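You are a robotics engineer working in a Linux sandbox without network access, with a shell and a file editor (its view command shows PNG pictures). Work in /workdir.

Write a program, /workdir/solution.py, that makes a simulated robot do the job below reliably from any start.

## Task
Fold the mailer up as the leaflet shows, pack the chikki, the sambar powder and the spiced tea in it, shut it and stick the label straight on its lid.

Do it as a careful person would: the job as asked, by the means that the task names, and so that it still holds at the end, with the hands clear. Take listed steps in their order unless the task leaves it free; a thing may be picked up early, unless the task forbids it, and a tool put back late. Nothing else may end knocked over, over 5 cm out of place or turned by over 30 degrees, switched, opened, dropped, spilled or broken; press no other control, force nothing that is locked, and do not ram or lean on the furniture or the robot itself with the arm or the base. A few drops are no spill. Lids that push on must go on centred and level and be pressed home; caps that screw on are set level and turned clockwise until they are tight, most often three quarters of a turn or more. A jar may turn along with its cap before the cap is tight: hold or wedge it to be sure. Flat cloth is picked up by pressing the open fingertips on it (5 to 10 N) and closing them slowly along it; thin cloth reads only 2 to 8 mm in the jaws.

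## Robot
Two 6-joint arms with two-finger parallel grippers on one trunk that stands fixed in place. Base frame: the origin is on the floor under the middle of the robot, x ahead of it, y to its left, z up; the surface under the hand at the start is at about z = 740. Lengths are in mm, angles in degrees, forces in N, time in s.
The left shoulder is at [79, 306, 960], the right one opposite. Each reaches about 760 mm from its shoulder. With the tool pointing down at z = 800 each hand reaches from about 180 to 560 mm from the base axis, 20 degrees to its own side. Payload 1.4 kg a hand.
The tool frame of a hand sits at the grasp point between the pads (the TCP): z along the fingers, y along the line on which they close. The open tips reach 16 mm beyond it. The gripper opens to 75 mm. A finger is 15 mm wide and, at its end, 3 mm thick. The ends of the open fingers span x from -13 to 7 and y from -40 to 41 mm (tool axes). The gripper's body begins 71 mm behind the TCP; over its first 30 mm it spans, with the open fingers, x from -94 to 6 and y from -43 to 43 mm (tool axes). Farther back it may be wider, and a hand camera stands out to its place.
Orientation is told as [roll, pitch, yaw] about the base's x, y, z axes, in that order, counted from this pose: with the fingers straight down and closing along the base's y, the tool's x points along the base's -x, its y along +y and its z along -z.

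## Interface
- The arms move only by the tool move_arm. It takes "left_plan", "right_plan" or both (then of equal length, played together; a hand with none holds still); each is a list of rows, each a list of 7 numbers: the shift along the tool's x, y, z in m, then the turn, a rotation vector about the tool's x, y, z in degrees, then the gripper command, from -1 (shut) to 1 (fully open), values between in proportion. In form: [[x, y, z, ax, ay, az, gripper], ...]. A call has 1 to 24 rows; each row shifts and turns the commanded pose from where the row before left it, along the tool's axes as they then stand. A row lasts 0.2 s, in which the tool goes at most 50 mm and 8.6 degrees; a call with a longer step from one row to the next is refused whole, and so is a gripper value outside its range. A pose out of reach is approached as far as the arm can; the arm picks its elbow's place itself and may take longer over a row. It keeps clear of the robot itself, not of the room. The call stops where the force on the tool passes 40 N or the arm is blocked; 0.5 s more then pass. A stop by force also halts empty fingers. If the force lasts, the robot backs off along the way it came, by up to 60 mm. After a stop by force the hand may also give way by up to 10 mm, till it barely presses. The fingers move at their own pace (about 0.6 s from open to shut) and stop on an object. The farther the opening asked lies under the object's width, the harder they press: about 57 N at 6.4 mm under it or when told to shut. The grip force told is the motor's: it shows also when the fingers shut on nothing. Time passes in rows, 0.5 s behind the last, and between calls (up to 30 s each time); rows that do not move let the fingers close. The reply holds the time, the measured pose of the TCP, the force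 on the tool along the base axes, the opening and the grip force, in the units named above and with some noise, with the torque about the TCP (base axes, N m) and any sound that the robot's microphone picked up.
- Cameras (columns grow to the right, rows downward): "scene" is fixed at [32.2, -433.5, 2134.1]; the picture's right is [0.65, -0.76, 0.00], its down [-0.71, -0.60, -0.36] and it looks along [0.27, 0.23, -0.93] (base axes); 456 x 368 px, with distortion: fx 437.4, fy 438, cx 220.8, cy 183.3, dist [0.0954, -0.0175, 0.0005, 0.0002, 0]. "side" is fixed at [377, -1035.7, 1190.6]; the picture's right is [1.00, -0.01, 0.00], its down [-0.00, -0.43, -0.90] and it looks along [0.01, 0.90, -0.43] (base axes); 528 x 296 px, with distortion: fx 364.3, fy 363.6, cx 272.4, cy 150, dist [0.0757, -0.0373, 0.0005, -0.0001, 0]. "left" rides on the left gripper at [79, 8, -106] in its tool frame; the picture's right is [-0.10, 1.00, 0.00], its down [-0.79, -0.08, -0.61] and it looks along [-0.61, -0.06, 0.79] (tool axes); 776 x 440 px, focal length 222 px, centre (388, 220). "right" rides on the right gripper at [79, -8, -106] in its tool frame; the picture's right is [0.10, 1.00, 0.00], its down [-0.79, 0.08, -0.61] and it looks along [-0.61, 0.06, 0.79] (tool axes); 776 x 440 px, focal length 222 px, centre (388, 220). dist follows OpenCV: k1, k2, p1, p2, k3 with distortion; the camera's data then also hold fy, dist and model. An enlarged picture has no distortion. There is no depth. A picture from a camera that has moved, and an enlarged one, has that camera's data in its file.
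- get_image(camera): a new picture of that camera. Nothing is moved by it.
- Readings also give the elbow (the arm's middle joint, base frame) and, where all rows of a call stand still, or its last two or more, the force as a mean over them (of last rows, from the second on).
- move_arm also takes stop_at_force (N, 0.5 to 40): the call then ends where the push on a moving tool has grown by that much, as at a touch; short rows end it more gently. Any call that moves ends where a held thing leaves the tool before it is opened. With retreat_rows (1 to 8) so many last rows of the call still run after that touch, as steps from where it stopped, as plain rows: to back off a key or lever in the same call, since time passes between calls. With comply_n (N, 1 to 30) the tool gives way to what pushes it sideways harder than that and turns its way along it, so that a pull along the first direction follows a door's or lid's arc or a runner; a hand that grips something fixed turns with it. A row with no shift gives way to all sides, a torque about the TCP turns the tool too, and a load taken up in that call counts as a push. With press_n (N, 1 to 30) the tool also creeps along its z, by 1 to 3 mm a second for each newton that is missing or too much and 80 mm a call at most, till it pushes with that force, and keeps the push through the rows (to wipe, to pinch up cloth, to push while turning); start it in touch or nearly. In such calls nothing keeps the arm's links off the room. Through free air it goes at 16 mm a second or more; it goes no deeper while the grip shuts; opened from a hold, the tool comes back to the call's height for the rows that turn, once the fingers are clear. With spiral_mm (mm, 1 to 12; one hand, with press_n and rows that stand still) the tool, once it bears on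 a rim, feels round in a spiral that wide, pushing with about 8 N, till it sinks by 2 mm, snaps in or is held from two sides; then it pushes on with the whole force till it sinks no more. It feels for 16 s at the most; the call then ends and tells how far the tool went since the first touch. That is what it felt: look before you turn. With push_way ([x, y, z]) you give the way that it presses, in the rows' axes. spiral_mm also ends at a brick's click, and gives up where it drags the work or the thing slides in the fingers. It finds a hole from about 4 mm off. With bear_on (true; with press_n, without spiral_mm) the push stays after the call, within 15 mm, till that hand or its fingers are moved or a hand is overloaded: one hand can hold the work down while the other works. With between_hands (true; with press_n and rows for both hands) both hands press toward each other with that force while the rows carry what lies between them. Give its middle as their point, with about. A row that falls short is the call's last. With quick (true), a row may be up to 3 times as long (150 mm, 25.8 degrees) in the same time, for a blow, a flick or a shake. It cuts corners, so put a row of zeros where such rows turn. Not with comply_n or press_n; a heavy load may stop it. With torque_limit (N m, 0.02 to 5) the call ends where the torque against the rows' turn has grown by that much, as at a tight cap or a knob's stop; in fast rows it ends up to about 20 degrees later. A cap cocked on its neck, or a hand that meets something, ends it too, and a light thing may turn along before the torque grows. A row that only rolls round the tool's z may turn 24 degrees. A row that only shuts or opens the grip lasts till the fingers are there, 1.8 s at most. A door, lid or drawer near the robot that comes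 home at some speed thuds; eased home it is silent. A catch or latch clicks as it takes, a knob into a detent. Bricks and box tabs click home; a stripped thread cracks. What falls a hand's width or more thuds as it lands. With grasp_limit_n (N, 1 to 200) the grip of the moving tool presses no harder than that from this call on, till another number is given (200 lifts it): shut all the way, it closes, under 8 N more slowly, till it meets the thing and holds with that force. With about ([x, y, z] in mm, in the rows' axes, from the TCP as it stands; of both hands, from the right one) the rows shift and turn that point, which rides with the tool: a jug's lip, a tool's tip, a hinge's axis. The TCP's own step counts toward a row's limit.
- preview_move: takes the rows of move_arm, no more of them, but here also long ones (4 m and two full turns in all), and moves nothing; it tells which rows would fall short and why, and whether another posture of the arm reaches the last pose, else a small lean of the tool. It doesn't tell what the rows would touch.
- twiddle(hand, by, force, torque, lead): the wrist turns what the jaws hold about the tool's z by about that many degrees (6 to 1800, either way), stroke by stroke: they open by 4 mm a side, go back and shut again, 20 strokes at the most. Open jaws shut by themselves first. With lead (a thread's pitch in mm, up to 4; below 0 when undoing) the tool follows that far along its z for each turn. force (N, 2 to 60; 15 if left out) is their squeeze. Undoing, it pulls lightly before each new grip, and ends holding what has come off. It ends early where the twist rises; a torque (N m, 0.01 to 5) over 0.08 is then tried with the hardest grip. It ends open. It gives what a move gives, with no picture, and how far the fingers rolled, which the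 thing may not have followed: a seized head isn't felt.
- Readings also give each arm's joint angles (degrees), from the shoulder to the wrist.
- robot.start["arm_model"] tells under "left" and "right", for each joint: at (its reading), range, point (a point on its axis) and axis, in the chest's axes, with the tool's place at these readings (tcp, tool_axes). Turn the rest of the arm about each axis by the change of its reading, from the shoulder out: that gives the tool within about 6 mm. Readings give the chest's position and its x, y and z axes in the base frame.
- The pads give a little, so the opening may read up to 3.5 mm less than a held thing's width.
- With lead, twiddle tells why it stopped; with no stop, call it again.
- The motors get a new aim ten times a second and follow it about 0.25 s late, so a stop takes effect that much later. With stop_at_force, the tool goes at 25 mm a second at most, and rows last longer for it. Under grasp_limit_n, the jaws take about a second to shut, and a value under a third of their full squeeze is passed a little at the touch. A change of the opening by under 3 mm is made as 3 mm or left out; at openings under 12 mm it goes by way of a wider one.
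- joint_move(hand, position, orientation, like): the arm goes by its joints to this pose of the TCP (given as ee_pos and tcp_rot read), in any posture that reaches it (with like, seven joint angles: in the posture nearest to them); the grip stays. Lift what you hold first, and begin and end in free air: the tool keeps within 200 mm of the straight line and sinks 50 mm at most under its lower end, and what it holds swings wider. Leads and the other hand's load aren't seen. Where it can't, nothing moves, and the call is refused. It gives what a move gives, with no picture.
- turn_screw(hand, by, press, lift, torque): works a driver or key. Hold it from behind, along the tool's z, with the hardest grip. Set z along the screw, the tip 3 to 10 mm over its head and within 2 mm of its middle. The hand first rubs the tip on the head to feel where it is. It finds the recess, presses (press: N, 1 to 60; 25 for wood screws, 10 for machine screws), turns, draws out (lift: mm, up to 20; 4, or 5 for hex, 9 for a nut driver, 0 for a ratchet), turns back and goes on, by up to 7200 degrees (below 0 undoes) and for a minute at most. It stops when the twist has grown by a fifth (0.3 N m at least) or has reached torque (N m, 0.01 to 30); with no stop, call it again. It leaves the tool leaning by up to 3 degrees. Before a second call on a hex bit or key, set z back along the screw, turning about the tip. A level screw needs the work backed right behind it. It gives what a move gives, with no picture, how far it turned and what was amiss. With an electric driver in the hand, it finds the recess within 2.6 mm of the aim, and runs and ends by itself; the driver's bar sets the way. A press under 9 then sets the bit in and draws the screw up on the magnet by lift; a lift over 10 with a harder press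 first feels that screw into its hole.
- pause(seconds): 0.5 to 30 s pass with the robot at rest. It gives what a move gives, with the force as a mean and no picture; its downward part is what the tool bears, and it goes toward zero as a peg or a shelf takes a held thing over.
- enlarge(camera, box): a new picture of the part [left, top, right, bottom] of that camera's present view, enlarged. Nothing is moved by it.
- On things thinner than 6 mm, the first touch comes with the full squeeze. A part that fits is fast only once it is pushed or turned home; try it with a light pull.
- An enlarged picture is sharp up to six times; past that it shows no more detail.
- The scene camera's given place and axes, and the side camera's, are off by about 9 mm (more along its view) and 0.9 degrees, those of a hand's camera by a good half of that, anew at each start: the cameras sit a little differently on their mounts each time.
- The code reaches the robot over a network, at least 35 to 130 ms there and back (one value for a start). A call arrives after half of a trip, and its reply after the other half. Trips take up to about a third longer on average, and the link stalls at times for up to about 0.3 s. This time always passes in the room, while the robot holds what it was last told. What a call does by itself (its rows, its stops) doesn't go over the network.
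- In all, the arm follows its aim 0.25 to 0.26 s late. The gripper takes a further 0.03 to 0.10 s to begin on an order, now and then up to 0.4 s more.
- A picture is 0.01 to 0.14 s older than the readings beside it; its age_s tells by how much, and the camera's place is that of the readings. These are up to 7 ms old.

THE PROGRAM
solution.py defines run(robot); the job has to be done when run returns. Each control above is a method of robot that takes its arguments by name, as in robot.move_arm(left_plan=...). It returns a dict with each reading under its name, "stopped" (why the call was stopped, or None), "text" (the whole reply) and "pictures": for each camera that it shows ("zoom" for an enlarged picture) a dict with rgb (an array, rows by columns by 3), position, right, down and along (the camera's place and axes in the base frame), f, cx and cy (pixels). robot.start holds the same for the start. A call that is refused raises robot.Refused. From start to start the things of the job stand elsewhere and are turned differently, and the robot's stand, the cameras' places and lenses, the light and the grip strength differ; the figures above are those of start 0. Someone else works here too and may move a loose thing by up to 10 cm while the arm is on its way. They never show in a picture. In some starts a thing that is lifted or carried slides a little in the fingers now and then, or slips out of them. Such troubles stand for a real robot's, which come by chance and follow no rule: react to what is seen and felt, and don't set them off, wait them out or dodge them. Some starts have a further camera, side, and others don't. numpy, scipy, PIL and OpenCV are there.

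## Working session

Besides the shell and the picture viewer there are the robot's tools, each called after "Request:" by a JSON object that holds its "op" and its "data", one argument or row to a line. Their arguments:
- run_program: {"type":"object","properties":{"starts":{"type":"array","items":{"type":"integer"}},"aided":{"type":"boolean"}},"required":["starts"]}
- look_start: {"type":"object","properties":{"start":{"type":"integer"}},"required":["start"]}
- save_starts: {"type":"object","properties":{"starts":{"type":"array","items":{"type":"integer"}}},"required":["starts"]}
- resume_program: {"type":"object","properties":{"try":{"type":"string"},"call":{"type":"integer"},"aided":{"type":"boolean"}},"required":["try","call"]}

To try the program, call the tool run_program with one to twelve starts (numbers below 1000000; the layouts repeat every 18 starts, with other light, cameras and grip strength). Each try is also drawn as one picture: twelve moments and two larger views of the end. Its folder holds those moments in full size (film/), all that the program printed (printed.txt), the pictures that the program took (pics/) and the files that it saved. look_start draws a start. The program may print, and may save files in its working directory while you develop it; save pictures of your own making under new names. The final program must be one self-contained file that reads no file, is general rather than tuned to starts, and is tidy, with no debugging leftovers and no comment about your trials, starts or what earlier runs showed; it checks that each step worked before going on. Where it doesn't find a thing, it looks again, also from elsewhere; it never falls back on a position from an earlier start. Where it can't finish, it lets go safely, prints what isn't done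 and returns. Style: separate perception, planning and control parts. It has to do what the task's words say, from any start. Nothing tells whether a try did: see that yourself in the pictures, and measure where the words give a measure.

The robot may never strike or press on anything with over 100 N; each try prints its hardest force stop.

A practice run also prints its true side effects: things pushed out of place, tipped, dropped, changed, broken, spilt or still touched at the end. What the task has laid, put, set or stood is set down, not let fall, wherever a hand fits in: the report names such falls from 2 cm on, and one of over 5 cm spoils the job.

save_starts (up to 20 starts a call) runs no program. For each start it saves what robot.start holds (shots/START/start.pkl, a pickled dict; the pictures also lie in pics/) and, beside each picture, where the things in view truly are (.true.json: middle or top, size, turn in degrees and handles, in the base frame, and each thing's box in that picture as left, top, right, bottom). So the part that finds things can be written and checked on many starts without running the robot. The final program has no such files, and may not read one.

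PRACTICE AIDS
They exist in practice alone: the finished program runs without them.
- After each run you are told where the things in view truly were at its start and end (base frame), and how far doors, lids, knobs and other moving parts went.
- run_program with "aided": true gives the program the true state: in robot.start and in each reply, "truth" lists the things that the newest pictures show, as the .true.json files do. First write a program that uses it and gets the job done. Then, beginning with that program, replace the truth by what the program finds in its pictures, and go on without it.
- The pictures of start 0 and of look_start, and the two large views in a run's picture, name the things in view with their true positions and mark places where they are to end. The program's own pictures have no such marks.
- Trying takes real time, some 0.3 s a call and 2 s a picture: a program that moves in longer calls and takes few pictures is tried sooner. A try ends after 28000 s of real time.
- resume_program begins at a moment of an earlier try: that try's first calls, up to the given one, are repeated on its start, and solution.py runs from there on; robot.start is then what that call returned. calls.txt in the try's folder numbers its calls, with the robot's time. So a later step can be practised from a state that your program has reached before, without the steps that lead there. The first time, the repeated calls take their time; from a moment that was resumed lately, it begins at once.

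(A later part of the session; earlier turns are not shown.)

View /workdir/viz/m.png

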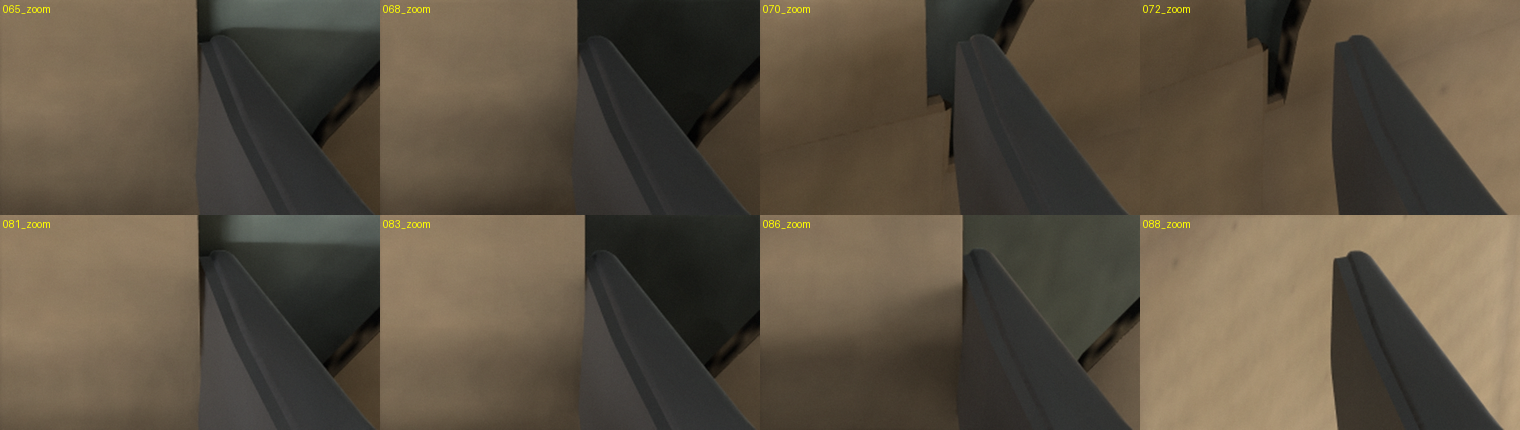

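```bash
cd /workdir && ls -la . parts dev && cat build.sh && cat parts/10_geometry.py parts/15_mailer.py parts/20_kinematics.py
```

```text
.:
total 76
drwxr-xr-x  9 agent agent  4096 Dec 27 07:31 .
drwxr-xr-x 22 root  root   4096 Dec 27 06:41 ..
-rwxr-xr-x  1 agent agent   163 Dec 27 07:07 build.sh
drwxr-xr-x  2 agent agent  4096 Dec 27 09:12 dev
-rw-r--r--  1 agent agent     0 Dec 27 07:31 log.txt
drwxr-xr-x  2 agent agent  4096 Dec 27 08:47 parts
drwxr-xr-x  2 agent agent  4096 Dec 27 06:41 pics
drwxr-xr-x 32 agent agent  4096 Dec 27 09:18 runs
drwxr-xr-x 20 agent agent  4096 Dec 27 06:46 shots
-rw-r--r--  1 agent agent 35396 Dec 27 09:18 solution.py
drwxr-xr-x  3 agent agent  4096 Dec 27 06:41 start0
drwxr-xr-x  2 agent agent  4096 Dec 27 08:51 viz

dev:
total 104
drwxr-xr-x 2 agent agent 4096 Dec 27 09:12 .
drwxr-xr-x 9 agent agent 4096 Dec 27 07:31 ..
-rw-r--r-- 1 agent agent 1554 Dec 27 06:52 base0.py
-rw-r--r-- 1 agent agent 3938 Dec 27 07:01 cal1.py
-rw-r--r-- 1 agent agent 1859 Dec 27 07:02 cal2.py
-rw-r--r-- 1 agent agent 2415 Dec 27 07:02 cal3.py
-rw-r--r-- 1 agent agent 1523 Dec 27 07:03 cal4.py
-rw-r--r-- 1 agent agent 1996 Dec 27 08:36 e1.py
-rw-r--r-- 1 agent agent  368 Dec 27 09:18 e2.py
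-rw-r--r-- 1 agent agent 4158 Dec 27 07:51 exp_common.py
-rw-r--r-- 1 agent agent 5843 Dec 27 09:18 h.py
-rw-r--r-- 1 agent agent 2418 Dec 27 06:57 kin.py
-rw-r--r-- 1 agent agent  975 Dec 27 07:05 lag.py
-rwxr-xr-x 1 agent agent  399 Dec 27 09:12 last.sh
-rw-r--r-- 1 agent agent  370 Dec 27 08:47 mkstart.py
-rw-r--r-- 1 agent agent  372 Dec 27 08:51 off.py
-rw-r--r-- 1 agent agent 6193 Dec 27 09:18 ops.py
-rw-r--r-- 1 agent agent 3170 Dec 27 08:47 s10.py
-rw-r--r-- 1 agent agent  439 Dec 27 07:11 stiff.py
-rw-r--r-- 1 agent agent 1890 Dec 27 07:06 t1.py
-rw-r--r-- 1 agent agent  987 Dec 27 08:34 t2.py
-rw-r--r-- 1 agent agent  282 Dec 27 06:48 truth.py
-rw-r--r-- 1 agent agent 1258 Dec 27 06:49 viz.py

parts:
total 40
drwxr-xr-x 2 agent agent 4096 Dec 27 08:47 .
drwxr-xr-x 9 agent agent 4096 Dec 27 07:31 ..
-rw-r--r-- 1 agent agent 2361 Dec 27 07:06 10_geometry.py
-rw-r--r-- 1 agent agent 2862 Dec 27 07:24 15_mailer.py
-rw-r--r-- 1 agent agent 5420 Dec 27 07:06 20_kinematics.py
-rw-r--r-- 1 agent agent 2824 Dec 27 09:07 25_shapes.py
-rw-r--r-- 1 agent agent  186 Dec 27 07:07 30_camera.py
-rw-r--r-- 1 agent agent 6169 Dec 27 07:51 50_control.py
#!/bin/bash
# usage: build.sh [extra files appended]
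cd /workdir; cat parts/*.py "$@" > solution.py; python3 -c "import ast;ast.parse(open('solution.py').read())"
import itertools

import cv2
import numpy as np

# ============================================================================
# Geometry: poses are 4 x 4 matrices, lengths mm, angles degrees
# ============================================================================

EX, EY, EZ = np.eye(3)
FINGERS_DOWN = np.diag([-1.0, 1.0, -1.0])


def vec(*values):
    return np.array(values, float)


def unit(v):
    return v / np.linalg.norm(v)


def cross(a, b):
    return vec(a[1] * b[2] - a[2] * b[1], a[2] * b[0] - a[0] * b[2], a[0] * b[1] - a[1] * b[0])


def sind(angle):
    return np.sin(np.radians(angle))


def cosd(angle):
    return np.cos(np.radians(angle))


def wrap(angle, period=360.0):
    return (angle + period / 2) % period - period / 2


def rot(turn):
    """Rotation matrix of a rotation vector."""
    return cv2.Rodrigues(np.radians(np.asarray(turn, float)))[0]


def turn_of(rotation):
    """Rotation vector of a rotation matrix."""
    skew = vec(rotation[2, 1] - rotation[1, 2], rotation[0, 2] - rotation[2, 0], rotation[1, 0] - rotation[0, 1]) / 2
    sine, cosine = np.linalg.norm(skew), (np.trace(rotation) - 1) / 2
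    if cosine < -0.99:
        return np.degrees(cv2.Rodrigues(np.ascontiguousarray(rotation))[0].ravel())
    return np.degrees(skew * (np.arctan2(sine, cosine) / sine if sine > 1e-9 else 1.0))


def pose(position=(0, 0, 0), rotation=None):
    result = np.eye(4)
    result[:3, 3] = position
    if rotation is not None:
        result[:3, :3] = rotation
    return result


def nudge(six):
    """Pose of a shift and a rotation vector."""
    return pose(six[:3], rot(six[3:6]))


def inverse(frame):
    return pose(-frame[:3, 3] @ frame[:3, :3], frame[:3, :3].T)


def apply(frame, points):
    return np.asarray(points, float) @ frame[:3, :3].T + frame[:3, 3]


def turned(point, turn):
    """Pose that turns about an axis through a point."""
    rotation = rot(turn)
    return pose(point - rotation @ point, rotation)


def difference(a, b):
    """Shift and turn from pose a to pose b, along a's axes."""
    step = inverse(a) @ b
    return np.r_[step[:3, 3], turn_of(step[:3, :3])]


def blend(a, b, part):
    return a @ nudge(difference(a, b) * part)


def shifted(frame, shift):
    return pose(shift) @ frame


def heading(direction):
    return np.degrees(np.arctan2(direction[1], direction[0]))


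# ============================================================================
# The mailer: x along its length, y toward the lid, z up from the table
# ============================================================================

CARD = 3.0
SIDES = (1, -1)


class Panel:
    """A panel of the flat blank: its parent, a point of its crease, the way out from there, and its outline."""

    def __init__(self, parent, crease, out, outline):
        self.parent, self.crease, self.out = parent, vec(*crease, CARD / 2), vec(*out, 0)
        self.axis, self.outline = cross(self.out, EZ), np.array(outline, float)

    def bend(self, angle):
        return turned(self.crease, self.axis * angle)


def mirrored(half, axis):
    """An outline from one half of it."""
    flip = vec(-1, 1) if axis == 0 else vec(1, -1)
    return list(half) + [point * flip for point in np.array(half, float)[::-1]]


def make_panels():
    notch = [(11 * cosd(a), -121.3 + 11 * sind(a)) for a in (0, 36, 72)]
    corner = [(60.3 + 22 * cosd(a), 271.8 + 22 * sind(a)) for a in (0, 30, 60, 90)]
    ear = np.array([(94.8, 62), (146, 62), (150, 66), (150, 103.5), (125, 117.7), (94.8, 120)])
    wing = np.array([(87, 124), (103.5, 129.7), (114, 137), (125, 149.5), (135, 163), (140.8, 173.5), (140.8, 211.5),
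                     (87, 230.5)])
    panels = {
        "base": Panel(None, (0, 0), (1, 0), mirrored([(98.2, -59), (98.2, 59)], 0)),
        "front": Panel("base", (0, -59), (0, -1), mirrored([(94.8, -59), (94.8, -121.3)] + notch, 0)),
        "back": Panel("base", (0, 59), (0, 1), mirrored([(94.8, 59), (94.8, 121.7)], 0)),
        "lid": Panel("back", (0, 121.7), (0, 1), mirrored([(87, 121.7), (87, 236.6)], 0)),
        "flap": Panel("lid", (0, 236.6), (0, 1), mirrored([(82.3, 236.6)] + corner, 0)),
    }
    for s in SIDES:
        def strip(parent, half):
            return Panel(parent, (s * half[0][0], 0), (s, 0), mirrored([(s * x, y) for x, y in half], 1))

        panels["front ear", s] = Panel("front", (s * 94.8, -91), (s, 0), ear * (s, -1))
        panels["back ear", s] = Panel("back", (s * 94.8, 91), (s, 0), ear * (s, 1))
        panels["wing", s] = Panel("lid", (s * 87, 177), (s, 0), wing * (s, 1))
        panels["outer", s] = strip("base", [(98.2, 60.3), (161.2, 60.3)])
        panels["top", s] = strip(("outer", s), [(161.2, 56.4), (168.1, 56.4)])
        panels["inner", s] = strip(("top", s), [(168.1, 56.2), (229.5, 52.5), (229.5, 42), (232, 42), (232, 20),
                                                (229.5, 20)])
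    return panels


PANELS = make_panels()


def placed(name, angles):
    """The pose that takes a panel from the flat blank to where these crease angles put it."""
    panel = PANELS[name]
    if panel.parent is None:
        return np.eye(4)
    return placed(panel.parent, angles) @ panel.bend(angles.get(name, 0.0))


# ============================================================================
# The arms' kinematics
# ============================================================================

class Linkage:
    """Closed-form kinematics of one arm, with its measures from the robot's arm model.

    The six angles are: swing, shoulder, elbow, wrist pitch, wrist yaw, roll.
    """

    LIMITS = np.array([[-140, 140], [-88, 118], [2, 175], [-88, 88], [-88, 88], [-118, 118]], float)

    def __init__(self, model, chest):
        used = [i for i, (low, high) in enumerate(model["range"]) if high > low]
        point, axis = np.array(model["point"])[used] + chest, np.array(model["axis"])[used]
        tcp, (tool_x, _, tool_z) = np.array(model["tcp"]) + chest, np.array(model["tool_axes"])
        self.foot = vec(point[0, 0], point[0, 1], point[1, 2])
        self.offset = np.linalg.norm(point[1, :2] - point[0, :2])
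        self.upper = np.linalg.norm(point[2] - point[1])
        self.fore = np.linalg.norm(point[3] - point[2])
        bend = np.arccos(unit(point[2] - point[1]) @ unit(point[3] - point[2]))
        self.crank = model["at"][used[2]] - np.degrees(bend)
        wrist = point[4] - axis[4] * ((point[4] - point[3]) @ axis[4])
        self.wrist = np.linalg.norm(wrist - point[3])
        self.tool = vec((tcp - wrist) @ tool_x, 0, (tcp - wrist) @ tool_z)

    def chain(self, q):
        """The TCP's pose, and a point and the axis of each joint."""
        out, side = vec(cosd(q[0]), sind(q[0]), 0), vec(-sind(q[0]), cosd(q[0]), 0)
        fore, pitch = q[1] + q[2] - self.crank, q[1] + q[2] + q[3] - 90
        ahead, above = out * cosd(pitch) - EZ * sind(pitch), out * sind(pitch) + EZ * cosd(pitch)
        shoulder = self.foot + self.offset * out
        elbow = shoulder + self.upper * (out * sind(q[1]) + EZ * cosd(q[1]))
        knuckle = elbow + self.fore * (out * sind(fore) + EZ * cosd(fore))
        wrist = knuckle + self.wrist * ahead
        z, across = ahead * cosd(q[4]) + side * sind(q[4]), side * cosd(q[4]) - ahead * sind(q[4])
        axes = np.stack([across * sind(q[5]) - above * cosd(q[5]), across * cosd(q[5]) + above * sind(q[5]), z], 1)
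        points = np.array([self.foot, shoulder, elbow, knuckle, wrist, wrist])
        return pose(wrist + axes @ self.tool, axes), points, np.array([EZ, side, side, side, above, z])

    def forward(self, q):
        return self.chain(q)[0]

    def solve(self, tcp):
        """Joint angles for a pose, and their least distance from a limit (below 0: out of reach)."""
        x, y, z = tcp[:3, :3].T
        reach = tcp[:3, 3] - tcp[:3, :3] @ self.tool - self.foot
        swing = heading(reach)
        out, side = vec(cosd(swing), sind(swing), 0), vec(-sind(swing), cosd(swing), 0)
        pitch = heading((z @ out, -z[2]))
        above = out * sind(pitch) + EZ * cosd(pitch)
        u = np.hypot(reach[0], reach[1]) - self.offset - self.wrist * cosd(pitch)
        v = reach[2] + self.wrist * sind(pitch)
        cosine = (u * u + v * v - self.upper ** 2 - self.fore ** 2) / (2 * self.upper * self.fore)
        bend = np.degrees(np.arccos(np.clip(cosine, -1, 1)))
        shoulder = heading((v, u)) - heading((self.upper + self.fore * cosd(bend), self.fore * sind(bend)))
        elbow = bend + self.crank
        q = vec(swing, shoulder, elbow, pitch + 90 - shoulder - elbow,
                np.degrees(np.arcsin(np.clip(z @ side, -1, 1))), heading((-x @ above, y @ above)))
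        stretch = (self.upper + self.fore - np.hypot(u, v) - 4) / 2
        return q, min(np.minimum(q - self.LIMITS[:, 0], self.LIMITS[:, 1] - q).min(), stretch)


class Errors:
    """How an arm and its camera truly differ from their readings."""

    # joint zeros, the foot's pose, sag per metre of lever, the camera's pose on the hand
    SPREAD = np.r_[1, 1, 1, 2.5, 2.5, 3, [4] * 3, [0.7] * 3, [1.5] * 4, [6] * 3, [0.6] * 3]

    def __init__(self, linkage, mount):
        self.linkage, self.mount, self.values = linkage, mount, np.zeros(len(self.SPREAD))

    def joint_error(self, q):
        tcp, points, axes = self.linkage.chain(q)
        lever = apply(tcp, (-40, 0, -110)) - points
        torque = (lever[:, 0] * axes[:, 1] - lever[:, 1] * axes[:, 0]) / 1000
        return self.values[:6] + np.r_[0, self.values[12:16], 0] * torque

    def foot_error(self):
        return pose(self.values[6:9]) @ turned(self.linkage.foot, self.values[9:12])

    def true_tcp(self, q):
        return self.foot_error() @ self.linkage.forward(q + self.joint_error(q))

    def true_mount(self):
        return pose(self.mount[:3, 3] + self.values[16:19], rot(self.values[19:22]) @ self.mount[:3, :3])

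    def reading_for(self, tcp):
        """The joint readings at which the TCP truly has this pose, and their distance from a limit."""
        q, margin = self.linkage.solve(inverse(self.foot_error()) @ tcp)
        q = q - self.joint_error(q)
        limits = self.linkage.LIMITS
        return q, min(margin + 3, np.minimum(q - limits[:, 0], limits[:, 1] - q).min())


def read_pose(position, angles):
    """Pose of a position and [roll, pitch, yaw] as the robot tells them."""
    return pose(position, rot(EZ * angles[2]) @ rot(EY * angles[1]) @ rot(EX * angles[0]) @ FINGERS_DOWN)


def told_angles(tcp):
    r = tcp[:3, :3] @ FINGERS_DOWN
    return [heading((r[2, 2], r[2, 1])), heading((np.hypot(r[0, 0], r[1, 0]), -r[2, 0])), heading(r[:, 0])]
```

```bash
cd /workdir && cat parts/25_shapes.py parts/30_camera.py parts/50_control.py dev/h.py dev/ops.py dev/e2.py
```

```text
# ============================================================================
# The room that a hand takes up, as balls in its tool frame
# ============================================================================

def make_hand_balls():
    """Rows of x, y, z, radius and the side (0 for the body) that a ball moves to as the jaws open."""
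    balls = []
    for back in (2, 6, 11, 17, 24, 32, 41, 51, 62):
        radius = np.interp(back, (0, 20, 40, 55, 68), (3, 9, 15, 20, 25)) / 2
        heel = np.interp(back, (0, 20, 40, 55, 68), (-8, -23, -45, -68, -95))
        for x in np.linspace(7 - radius, heel + radius, 2 + int((7 - heel) / (2.2 * radius + 3))):
            balls += [(x, s * radius, 16 - back, radius, s) for s in SIDES]
    balls += [(x, y, -73, 13, 0) for x in (-7, -32, -57, -82) for y in (-37, -12, 12, 37)]
    balls += [(-44, 0, z, 33, 0) for z in (-105, -135, -165, -195)]
    balls += [(x, 0, z, 11, 0) for x, z in ((0, -125), (20, -128), (40, -131), (62, -131))]
    return np.array(balls + [(88, 0, -118, 22, 0)], float)


HAND_BALLS = make_hand_balls()
FINGERTIPS = HAND_BALLS[:, 2] > -4


def hand_balls(tcp, gap):
    return apply(tcp, HAND_BALLS[:, :3] + np.outer(HAND_BALLS[:, 4], EY) * gap / 2), HAND_BALLS[:, 3]


def outline_distance(outline, points):
    """How far points lie outside an outline in its plane; below 0 inside."""
    edges = np.roll(outline, -1, 0) - outline
    offsets = points[:, None, :2] - outline
    along = np.clip((offsets * edges).sum(2) / ((edges ** 2).sum(1) + 1e-9), 0, 1)
    distance = np.sqrt(((offsets - along[..., None] * edges) ** 2).sum(2).min(1))
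    passes = (offsets[..., 1] > 0) != (offsets[..., 1] > edges[:, 1])
    beside = (offsets[..., 0] * edges[:, 1] - offsets[..., 1] * edges[:, 0]) * edges[:, 1] < 0
    return np.where((passes & beside).sum(1) % 2 == 1, -distance, distance)


def panel_distance(name, angles, points):
    flat = apply(inverse(placed(name, angles)), points)
    return np.hypot(np.maximum(outline_distance(PANELS[name].outline, flat), 0), flat[:, 2] - CARD / 2) - CARD / 2


def arm_balls(linkage, q, gap):
    """Centres and radii of balls that cover a hand, its wrist and its forearm."""
    tcp, (_, _, elbow, knuckle, wrist, _), axes = linkage.chain(q)
    centres, radii = hand_balls(tcp, gap)
    links = [knuckle + (elbow - knuckle) * part for part in (0, 0.15, 0.3, 0.45, 0.6, 0.8, 1)]
    links += [wrist + axes[4] * 35, wrist + axes[4] * 65, (wrist + knuckle) / 2 + axes[4] * 45]
    return np.vstack([centres, links]), np.r_[radii, 42, 38, 36, 36, 36, 38, 45, 33, 33, 33]


def ball_gap(a, b):
    """The least room between two sets of balls."""
    squares = (a[0] ** 2).sum(1)[:, None] + (b[0] ** 2).sum(1) - 2 * a[0] @ b[0].T
    return (np.sqrt(np.maximum(squares, 0)) - a[1][:, None] - b[1]).min()


def camera_pose(picture):
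    axes = np.stack([picture["right"], picture["down"], picture["along"]], 1)
    u, _, vt = np.linalg.svd(axes)
    return pose(picture["position"], u @ vt)


# ============================================================================
# Control
# ============================================================================

class Aim:
    """Where a point of the hand is to be, how the tool is turned, how far it is open and how it pushes there."""

    def __init__(self, place, rotation, gap=0.0, on=(0, 0, 16), push=(0, 0, 0)):
        self.on, self.gap, self.push = np.array(on, float), float(gap), np.array(push, float)
        self.place, self.rotation = np.array(place, float), rotation

    @property
    def tcp(self):
        return pose(self.place - self.rotation @ self.on, self.rotation)

    def but(self, **changes):
        return Aim(**{**vars(self), **changes})

    def moved(self, shift):
        return self.but(place=self.place + shift)

    def into(self, frame):
        """This aim, given in a frame, in the frame's parent."""
        turn = frame[:3, :3]
        return self.but(place=apply(frame, self.place), rotation=turn @ self.rotation, push=turn @ self.push)

    def toward(self, goal, part):
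        start = apply(self.tcp, goal.on)
        return Aim(start + (goal.place - start) * part,
                   self.rotation @ rot(turn_of(self.rotation.T @ goal.rotation) * part),
                   self.gap + (goal.gap - self.gap) * part, goal.on, self.push + (goal.push - self.push) * part)


def spaced(start, aims, step, turn):
    """The way through some aims, cut into rows of at most this step and turn."""
    rows = []
    for goal in aims:
        change = difference(start.tcp, goal.tcp)
        count = max(np.linalg.norm(change[:3]) / step, np.linalg.norm(change[3:]) / turn,
                    np.linalg.norm(goal.push - start.push) / 2.5, abs(goal.gap - start.gap) / max(step, 8), 0.1)
        count = int(np.ceil(count))
        rows += [start.toward(goal, (i + 1) / count) for i in range(count)]
        start = goal
    return rows


class Hand:
    """One arm: what it reads, what it was told, and where its fingers truly are."""

    FRICTION = vec(0.15, 0.4, 0.35, 0.2, 0.22, 0.15)  # how far each joint trails its command
    STIFFNESS = vec(80, 80, 80, 11, 11, 11) * 1000 * np.pi / 180  # N mm a degree

    def __init__(self, name, start):
        self.name, self.sign = name, 1 if name == "left" else -1
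        self.linkage = Linkage(start["arm_model"][name], np.array(start["chest position"]))
        self.read(start)
        self.errors = Errors(self.linkage, inverse(self.reading) @ camera_pose(start["pictures"][name]))
        self.restart(self.gap)

    def read(self, reply):
        self.reading = read_pose(reply[self.name + "_ee_pos"], reply[self.name + "_tcp_rot"])
        self.q = self.linkage.solve(self.reading)[0]
        self.force = np.array(reply[self.name + "_wrist_force"])
        self.gap = reply[self.name + "_finger_gap"]

    def restart(self, gap):
        """Takes the measured pose as the commanded one."""
        tcp = self.tcp
        self.aim = Aim(tcp[:3, 3], tcp[:3, :3], gap, (0, 0, 0))
        self.command, self.aim_q, self.lead = self.reading, self.q, np.zeros(6)

    @property
    def tcp(self):
        return self.errors.true_tcp(self.q)

    def margin(self, aim):
        return self.errors.reading_for(aim.tcp)[1]

    def row(self, aim):
        """The row that reaches an aim: each joint leads by its friction and by its share of the push."""
        q, _ = self.errors.reading_for(aim.tcp)
        self.lead = np.clip(self.lead + 3 * (q - self.aim_q), -self.FRICTION, self.FRICTION)
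        _, points, axes = self.linkage.chain(q)
        strain = np.cross(axes, aim.place - points) @ aim.push / self.STIFFNESS
        limits = self.linkage.LIMITS
        command = self.linkage.forward(np.clip(q + self.lead + strain, limits[:, 0] + 0.7, limits[:, 1] - 0.7))
        step = difference(self.command, command)
        self.command, self.aim, self.aim_q = command, aim, q
        return [*(step[:3] / 1000).tolist(), *step[3:].tolist(), float(np.clip(aim.gap / 37.5 - 1, -1, 1))]


class Motion:
    """Moves the hands along ways given as aims in the base frame."""

    def __init__(self, robot):
        self.robot = robot
        self.left, self.right = Hand("left", robot.start), Hand("right", robot.start)
        self.hands = (self.left, self.right)

    def take(self, reply):
        for hand in self.hands:
            hand.read(reply)
        self.reply = reply
        return reply

    def play(self, ways, **options):
        """Plays rows for one hand or both; tells why it stopped, if it did."""
        length = max(len(way) for way in ways.values())
        for first in range(0, length, 24):
            plans = {}
            for hand, way in ways.items():
                rows = (way + [way[-1]] * length)[first:min(length, first + 24)]
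                plans[hand.name + "_plan"] = [hand.row(aim) for aim in rows]
            reply = self.take(self.robot.move_arm(**plans, **options))
            if reply["stopped"] or "now the measured one" in reply["text"]:
                for hand in ways:
                    hand.restart(hand.aim.gap)
                return reply["stopped"] or "a pose was out of reach"
        return None

    def go(self, hand, aims, step=35, turn=6, **options):
        return self.play({hand: spaced(hand.aim, aims, step, turn)}, **options)

    def swing(self, hand, aim):
        """Goes to an aim in free air by the joints, so that the wrist never meets its stops."""
        start, goal = hand.aim_q, hand.errors.reading_for(aim.tcp)[0]
        parts = np.linspace(0, 1, 2 + int(np.abs(goal - start).max() / 10))[1:-1]
        frames = [hand.errors.true_tcp(start + (goal - start) * part) for part in parts]
        between = [Aim(frame[:3, 3], frame[:3, :3], aim.gap, (0, 0, 0)) for frame in frames]
        return self.go(hand, between + [aim], 45, 8)

    def resync(self, hand):
        """Makes the commanded pose known exactly; the hand must be in free air."""
        self.take(self.robot.joint_move(hand=hand.name, position=hand.command[:3, 3].tolist(),
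                                        orientation=[float(a) for a in told_angles(hand.command)]))


np.set_printoptions(precision=1,suppress=True,linewidth=200)
CAL= {'left': [0.51, 0.72, -0.3, -2.32, -3.45, 4.43, -8.36, 3.98, 3.54, 0.36, -0.9, 0.25, 0.5, 1.64, 2.31, 1.49, 3.57, -3.14, -6.59, -0.68, -0.44, 0.12], 'right': [0.24, 0.01, -0.23, -0.56, -1.32, 1.16, -2.23, -0.15, 1.7, -0.17, -0.32, 0.12, 0.24, 1.57, 2.58, 0.43, 11.13, 4.84, -1.42, -0.14, -0.04, 0.51]}
LOGF=open('log.txt','w')
def P(*a): print(*a,file=LOGF,flush=True)
def tool(z,y):
    z=unit(np.array(z,float)); y=np.array(y,float); y=unit(y-z*(y@z)); return np.stack([cross(y,z),y,z],1)
def stance(cam,lean=0,pitch=0):
    '''cam: heading (deg, mailer frame) the camera stands toward; lean: hand body toward +X; pitch: fingers point toward +Y'''
    return rot(EX*pitch)@rot(EY*lean)@rot(EZ*(cam-180))@FINGERS_DOWN
NAMES={'mailer front wall':'front','mailer back wall':'back','mailer lid':'lid','mailer tuck flap':'flap'}
for s_,w_ in ((1,'right'),(-1,'left')):
    NAMES.update({f'mailer {w_} front ear':('front ear',s_),f'mailer {w_} back ear':('back ear',s_),f'mailer {w_} outer wall':('outer',s_),f'mailer {w_} wall top':('top',s_),f'mailer {w_} inner wall':('inner',s_),f'mailer {w_} lid wing':('wing',s_),f'mailer {w_} wing':('wing',s_)})
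def short(k): return k if isinstance(k,str) else ''.join(w[0] for w in k[0].split())+'+-'[k[1]<0]
class Count:
    def __init__(s,robot,n): s.r,s.n,s.start,s.Refused=robot,n,robot.start,robot.Refused
    def __getattr__(s,k):
        def f(**a):
            s.n+=1; r=getattr(s.r,k)(**a); s.last=r; upd(r); return r
        return f
ANG={}; M=np.eye(4); TRUE={}
def upd(r):
    for t in r.get('truth',[]):
        TRUE[t['name']]=t
        if t['name'] in NAMES and 'now' in t: ANG[NAMES[t['name']]]=t['now']
def fix():
    t=TRUE['mailer']; M[:]=pose((*t['centre'][:2],740),rot(EZ*t['yaw']))
def tr():
    t=TRUE.get('mailer'); seen=[NAMES.get(x['name']) for x in RB.last.get('truth',[])]
    return ('M%s y%s t%s '%([int(c) for c in t['centre']],t['yaw'],t['tilt']) if t else '')+' '.join('%s=%d%s'%(short(k),v,'' if k in seen else '?') for k,v in ANG.items() if abs(v)>1.5)
def show(h,tag=''):
    Mi=inverse(M); a=h.aim; P('#%d'%RB.n,tag,h.name[0],'aim',apply(Mi,a.place),'is',apply(Mi@h.tcp,a.on),'F',h.force@M[:3,:3],'g%.1f/%.0f'%(h.gap,m.reply[h.name+'_grip_force']),(m.reply['stopped'] or '')[:90],*[l[:200] for l in m.reply['text'].split('\n') if any(w in l for w in ('sound','hear','short','clear','reach'))],tr())
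def go(h,*aims,tag=None,ok=False,**k):
    lo=min(h.margin(a.into(M)) for a in aims); check(h,[h.errors.reading_for(a.into(M).tcp)[0] for a in aims],aims[-1].gap)
    why=m.go(h,[a.into(M) for a in aims],**k)
    if tag is not None or why or lo<4: show(h,str(tag)+('' if lo>4 else ' MARGIN %d'%lo))
    if why and not ok: raise Halt(why)
    return why
class Halt(Exception): pass
def park(h,z=130,x=230,y=-10):
    s=-h.sign; a=here(h)
    if a.place[2]<z-20: go(h,a.but(push=(0,0,0)).moved((0,0,z-a.place[2])))
    swing(h,Aim((s*x,y,z),stance(90-90*s,s*15),a.gap))
def run(robot):
    try: main(robot)
    except Halt as e: P('HALT',e)
def both(la,ra,step=20,turn=5,tag=None,**k):
    lw,rw=[],[]; l0,r0=L.aim,R.aim
    for a,b in zip(la,ra):
        a,b=a.into(M),b.into(M); n=max(len(spaced(l0,[a],step,turn)),len(spaced(r0,[b],step,turn)))
        lw+=[l0.toward(a,(i+1)/n) for i in range(n)]; rw+=[r0.toward(b,(i+1)/n) for i in range(n)]; l0,r0=a,b
    why=m.play({L:lw,R:rw},**k)
    if tag is not None or why: show(L,tag); show(R,tag)
def swing(h,a): 
    if h.margin(a.into(M))<3: P('swing margin',h.name,h.margin(a.into(M)))
    q=h.errors.reading_for(a.into(M).tcp)[0]; check(h,[h.q+(q-h.q)*p for p in np.linspace(0.1,1,10)],a.gap)
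    why=m.swing(h,a.into(M))
    if why: show(h,'swing'); raise Halt(why)
    d=difference(h.reading,h.command)
    if np.linalg.norm(d[:3])>9 or np.linalg.norm(d[3:])>4: P('  DESYNC',h.name,d); m.resync(h)
def here(h): return h.aim.into(inverse(M))
def wait(s,tag=None):
    m.take(RB.pause(seconds=s))
    if tag is not None: P('#%d'%RB.n,tag,tr())
def pic(c): RB.get_image(camera=c); P('#%d'%RB.n,'pic',c,tr())
def zoom(c,p,half=60):
    if c in('left','right'):
        h=L if c=='left' else R; C=h.tcp@h.errors.true_mount(); f,cx,cy=222,388,220
    else: p0=START['pictures'][c]; C=camera_pose(p0); f,cx,cy=p0['f'],p0['cx'],p0['cy']
    d=apply(inverse(C)@M,p); u,v=cx+f*d[0]/d[2],cy+f*d[1]/d[2]
    RB.enlarge(camera=c,box=[int(u-half),int(v-half*.6),int(u+half),int(v+half*.6)])
def begin(robot,n=0,ang={},free=True):
    global m,L,R,RB
    RB=Count(robot,n); RB.start={**START,**robot.start,'pictures':START['pictures']}; RB.last=robot.start
    m=Motion(type('S',(),{'start':START})); m.robot=RB; L,R=m.hands; ANG.update(ang)
    if 'left_ee_pos' in robot.start: m.take(robot.start)
    else: m.take(RB.pause(seconds=0.5))
    for h in m.hands: h.errors.values=np.array(CAL[h.name]); h.restart(h.gap if h.gap>1 else 0)
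    upd(robot.start)
    if 'mailer' not in TRUE: pic('scene')
    fix()
    if free:
        for h in m.hands: m.resync(h)
def done(tag=''): P('== #%d %s'%(RB.n,tag),{k:round(v) for k,v in ANG.items() if abs(v)>1.5})
def clear(a,ang,skip=()):
    c,r=hand_balls(a.tcp,a.gap); k=~FINGERTIPS
    d={short(n):(panel_distance(n,ang,c[k])-r[k]).min() for n in PANELS if n not in skip}; d['table']=(c[k,2]-r[k]).min()
    n=min(d,key=d.get); return '%s:%d'%(n,d[n])

def check(h,qs,gap):
    o=R if h is L else L; b=arm_balls(o.linkage,o.q,o.gap); g=min(ball_gap(arm_balls(h.linkage,q,gap),b) for q in qs)
    if g<15: P('  arms gap',round(g))
    if g<-5: raise Halt('arms')
def armgap(la,ra):
    return round(ball_gap(*[arm_balls(h.linkage,h.errors.reading_for(a.into(M).tcp)[0],a.gap) for h,a in ((L,la),(R,ra))]))
def hold_aim(h,x,y,lean=32,gap=75,cam=None):
    s=-h.sign; return Aim((x,y,3),stance(90-90*s,s*lean),gap,(7,0,16))
def shove(goal,N=3):
    G=inverse(M)@goal; A={};C={}
    for h in m.hands:
        s=-h.sign; e=1 if apply(G,(s*155,0,0))[1]<0 else -1
        C[h]=Aim((s*156,e*64,0),stance(90+90*h.sign,s*5),0,(0,0,16)); A[h]=C[h].moved((s*12,e*12,0))
        swing(h,A[h].moved((0,0,60)))
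    both(*[[A[h].moved((0,0,8)),A[h].moved((0,0,0)),A[h].but(push=(0,0,-N))] for h in m.hands],step=10,tag='press')
    n=int(np.linalg.norm(G[:3,3])/10+abs(turn_of(G[:3,:3])[2])/4)+1
    ways=[]
    for h in m.hands:
        w=[A[h]]+[C[h].into(blend(np.eye(4),G,i/n)) for i in range(n+1)]
        d=[unit(b.place-a.place) for a,b in zip(w,w[1:])]; d.append(d[-1])
        ways.append([a.but(push=vec(0,0,-N)+0.5*N*e) for a,e in zip(w,d)])
    both(*ways,tag='drag')
    both(*[[w[-1].but(push=(0,0,0)).moved((0,0,3)),w[-1].but(push=(0,0,0)).moved((0,0,30))] for w in ways],tag='up'); fix()
def clamp_aim(name,along,width,inset,flip,lean=0,tilt=-3):
    p=PANELS[name]; gap=width-inset+8; parent=placed(p.parent,ANG)
    Rt=rot(p.axis*tilt)@rot(p.out*lean)@tool((0,0,-1),-p.out*flip)
    A=p.crease+p.axis*along+p.out*inset+EZ*1.5
    def at_(th,g,force,dz=0,onA=1):
        g=gap+g if g is not None else 0
        a=Aim(A,Rt,g,(0,flip*(width-inset)/2 if g==0 else flip*g/2,16)).into(parent@p.bend(th))
        on=a.on*vec(1,onA,1); a=a.but(on=on,place=apply(a.tcp,on))
        return a.but(push=(0,0,-force)).moved((0,0,dz))
    return at_
def clamp(h,at_,top,lim=12,press=12):
    swing(h,at_(0,0,0,70)); go(h,at_(0,0,0,10))
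    go(h,at_(0,0,0,-1),at_(0,0,press,0,0.6),step=4,tag='press')
    m.play({h:[at_(0,None,press,0,0.7).into(M)]*7},grasp_limit_n=lim); show(h,'shut')
    go(h,*[at_(t,None,press) for t in np.linspace(0,top,int(top/4)+1)],tag='rock')
def unclamp(h,at_,top):
    go(h,at_(top,None,0),at_(top,None,0,4),at_(top,8,0,12),at_(top-12,8,0,30),at_(top-20,8,0,60),step=20,turn=5,grasp_limit_n=200,tag='off')
def wing_grip(s,back,lid,gap,lean=55,cam=1,spot=(115,185)):
    # tool in the lid's plane, coming from the side
    z=vec(-s*sind(lean),-cosd(lean),0); Rt=tool(z,EZ); 
    if Rt[1,0]*cam<0: Rt=tool(z,-EZ)
    return Aim((s*spot[0],spot[1],1.5),Rt,gap,(0,0,6)).into(placed('lid',{'back':back,'lid':lid}))
def wing_grip(s,back,lid,gap,fold=15,lean=62,cam=1,spot=(106,166)):
    z=vec(-s*sind(lean),-cosd(lean),0); Rt=tool(z,EZ); 
    if Rt[1,0]*cam<0: Rt=tool(z,-EZ)
    return Aim((s*spot[0],spot[1],1.5),Rt,gap,(0,0,6)).into(placed(('wing',s),{'back':back,'lid':lid,('wing',s):fold}))
def hold(h,x,y,N=20,lean=32,gap=75):
    s=-h.sign; a=Aim((x,y,3),stance(90-90*s,s*lean),gap,(7,0,16))
    swing(h,a.moved((0,0,90))); go(h,a.moved((0,0,10))); go(h,a.moved((0,0,0)),a.but(push=(0,0,-N)),step=4,tag='hold')
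def unhold(h,up=90):
    a=here(h).but(push=(0,0,0)); go(h,a.moved((0,0,2)),a.moved((0,0,up)))
def edge_aim(name,along,width,flip,gap=50,lag=lambda t:12+0.4*t,lean=lambda t:0):
    p=PANELS[name]; parent=placed(p.parent,ANG)
    def at_(th,H=0,out=0,dz=0,N=0,over=0):
        Rt=rot(p.axis*(th-lag(th)))@rot(p.out*lean(th))@tool((0,0,-1),-p.out*flip)
        e=apply(p.bend(th),p.crease+p.axis*along+p.out*width-EZ*1.5)+Rt[:,2]*over
        inward=-apply(pose(rotation=p.bend(th)[:3,:3]),p.out)
        f=-p.out*H*cosd(th/2)-EZ*N
        return Aim(e+p.out*out+EZ*dz,Rt,gap,(0,-flip*gap/2,16),f).into(parent)
    return at_
def edge_lift(h,a,top,H=5,N=3,tags=()):
    swing(h,a(0,0,9,35)); go(h,a(0,0,9,10)); go(h,a(0,0,9,0),a(0,0,9,0,N),step=4,tag='down')
    go(h,a(0,N*.6,5,0,N),a(0,H+N*.6,0,0,N),a(0,H+N*.6,0,0,N),step=3,tag='edge')
    last=0
    for t1 in (*tags,top):
        go(h,*[a(t,H) for t in np.linspace(last,t1,int((t1-last)/4)+2)],tag=t1); last=t1
def tipzoom(h,half=22):
    a=h.aim; zoom(h.name,apply(inverse(M)@h.tcp,a.on),half)
def edge_lift(h,a,top,H=5,N=3,tags=(),see=False):
    swing(h,a(0,0,9,35)); go(h,a(0,0,9,10)); go(h,a(0,0,9,0),a(0,0,9,0,N),step=4,tag='down')
    go(h,a(0,N*.6,5,0,N),a(0,H+N*.6,0,0,N),a(0,H+N*.6,0,0,N),step=3,tag='edge')
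    if see: tipzoom(h)
    last=0
    for t1 in (*tags,top):
        go(h,*[a(t,H) for t in np.linspace(last,t1,int((t1-last)/4)+2)],tag=t1); last=t1
        if see: tipzoom(h)
def clamp2(h,name,along,width,inset,flip,press,top,close=7,over=0,th0=0,see=False,keep=False,hold=2):
    """inset: where A is when the edge is caught"""
    p=PANELS[name]; parent=placed(p.parent,ANG); span=width-inset
    R0=rot(p.axis*-3)@tool((0,0,-1),-p.out*flip); C=p.crease+p.axis*along
    def aim(th,g,cmd,force,dz=0,on=1,out=0):
        # B stays on the edge; A lies on the table side
        Rt=rot(p.axis*(th-th0))@R0; B=C+rot(p.axis*(th-th0))@(p.out*(width+out)-EZ*1.5)
        a=Aim(B,Rt,cmd,(0,-flip*g/2,16)); A=apply(a.tcp,(0,flip*g/2,16))
        if th>th0: a=a.moved((0,0,3-A[2]))
        o=vec(0,flip*g/2*on,16)
        return a.but(on=o,place=apply(a.tcp,o),push=(0,0,-force)).moved((0,0,dz)).into(parent)
    g=span+7; Bnow=lambda:apply(inverse(M)@h.tcp,(0,-flip*h.gap/2,16)); gf=lambda:'g%.1f/%.0f'%(h.gap,m.reply[h.name+'_grip_force'])
    swing(h,aim(th0,g,g,0,35,out=5)); go(h,aim(th0,g,g,0,8,out=5)); go(h,aim(th0,g,g,0,0,out=5),aim(th0,g,g,4,0,0,out=5),step=4)
    m.play({h:[aim(th0,span,span,5,0,0.2).into(M)]*3+[a.into(M) for a in spaced(aim(th0,span,span,5,0,0.2),[aim(th0,span,span,press,0,0.8)],4,4)]+[aim(th0,span-2,span-4,press,0,0.8).into(M)]*4})
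    o=[gf(),'B%.1f,z%.1f'%((Bnow()-p.crease)@p.out-width,Bnow()[2])]
    if see: zoom(h.name,Bnow(),22)
    for t0,t1 in ((th0,th0+10),(th0+10,(th0+10+top)/2),((th0+10+top)/2,top)):
        f=lambda t:close*(t-th0)/(top-th0)
        why=go(h,*[aim(t,span-2-f(t),span-4-f(t),press) for t in np.linspace(t0,t1,int((t1-t0)/3)+2)[1:]],ok=True)
        o.append('| %d:%.0f %s'%(t1,ANG.get(name,0),gf()))
        if see: zoom(h.name,Bnow(),22)
        if why: o.append(why[-60:]); break
    def release():
        t=t1; gg=h.gap; r=0.5*(t-10)
        go(h,aim((t+r)/2,gg,gg,press/2),aim(r,gg,gg+10,2,out=4),aim(r,gg+10,gg+10,0,8,out=6),aim(th0,gg+10,gg+10,0,50,out=8),step=20,turn=6,ok=True)
        P(short(name),h.name[0],along,'in',inset,'press',press,*o,'rest %.1f'%ANG.get(name,0),tr()); fix()
    if keep: P(*o); return release
    wait(hold); release()
def main(robot):
    begin(robot,9); pic('scene'); fix(); park(R,y=-100); park(L,y=-60)
    clamp2(R,'front',-50,62.3,-7,-1,18,32)
    clamp2(R,('inner',1),0,61.4,-5,1,18,32)
    park(R)
    clamp2(L,('inner',-1),0,61.4,-2,-1,14,32,close=4)
    clamp2(L,'back',-110,60,-9,-1,20,32,see=True)
    clamp2(L,'back',-110,60,-9,-1,20,60,th0=ANG['back'],see=True)
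    done()
```

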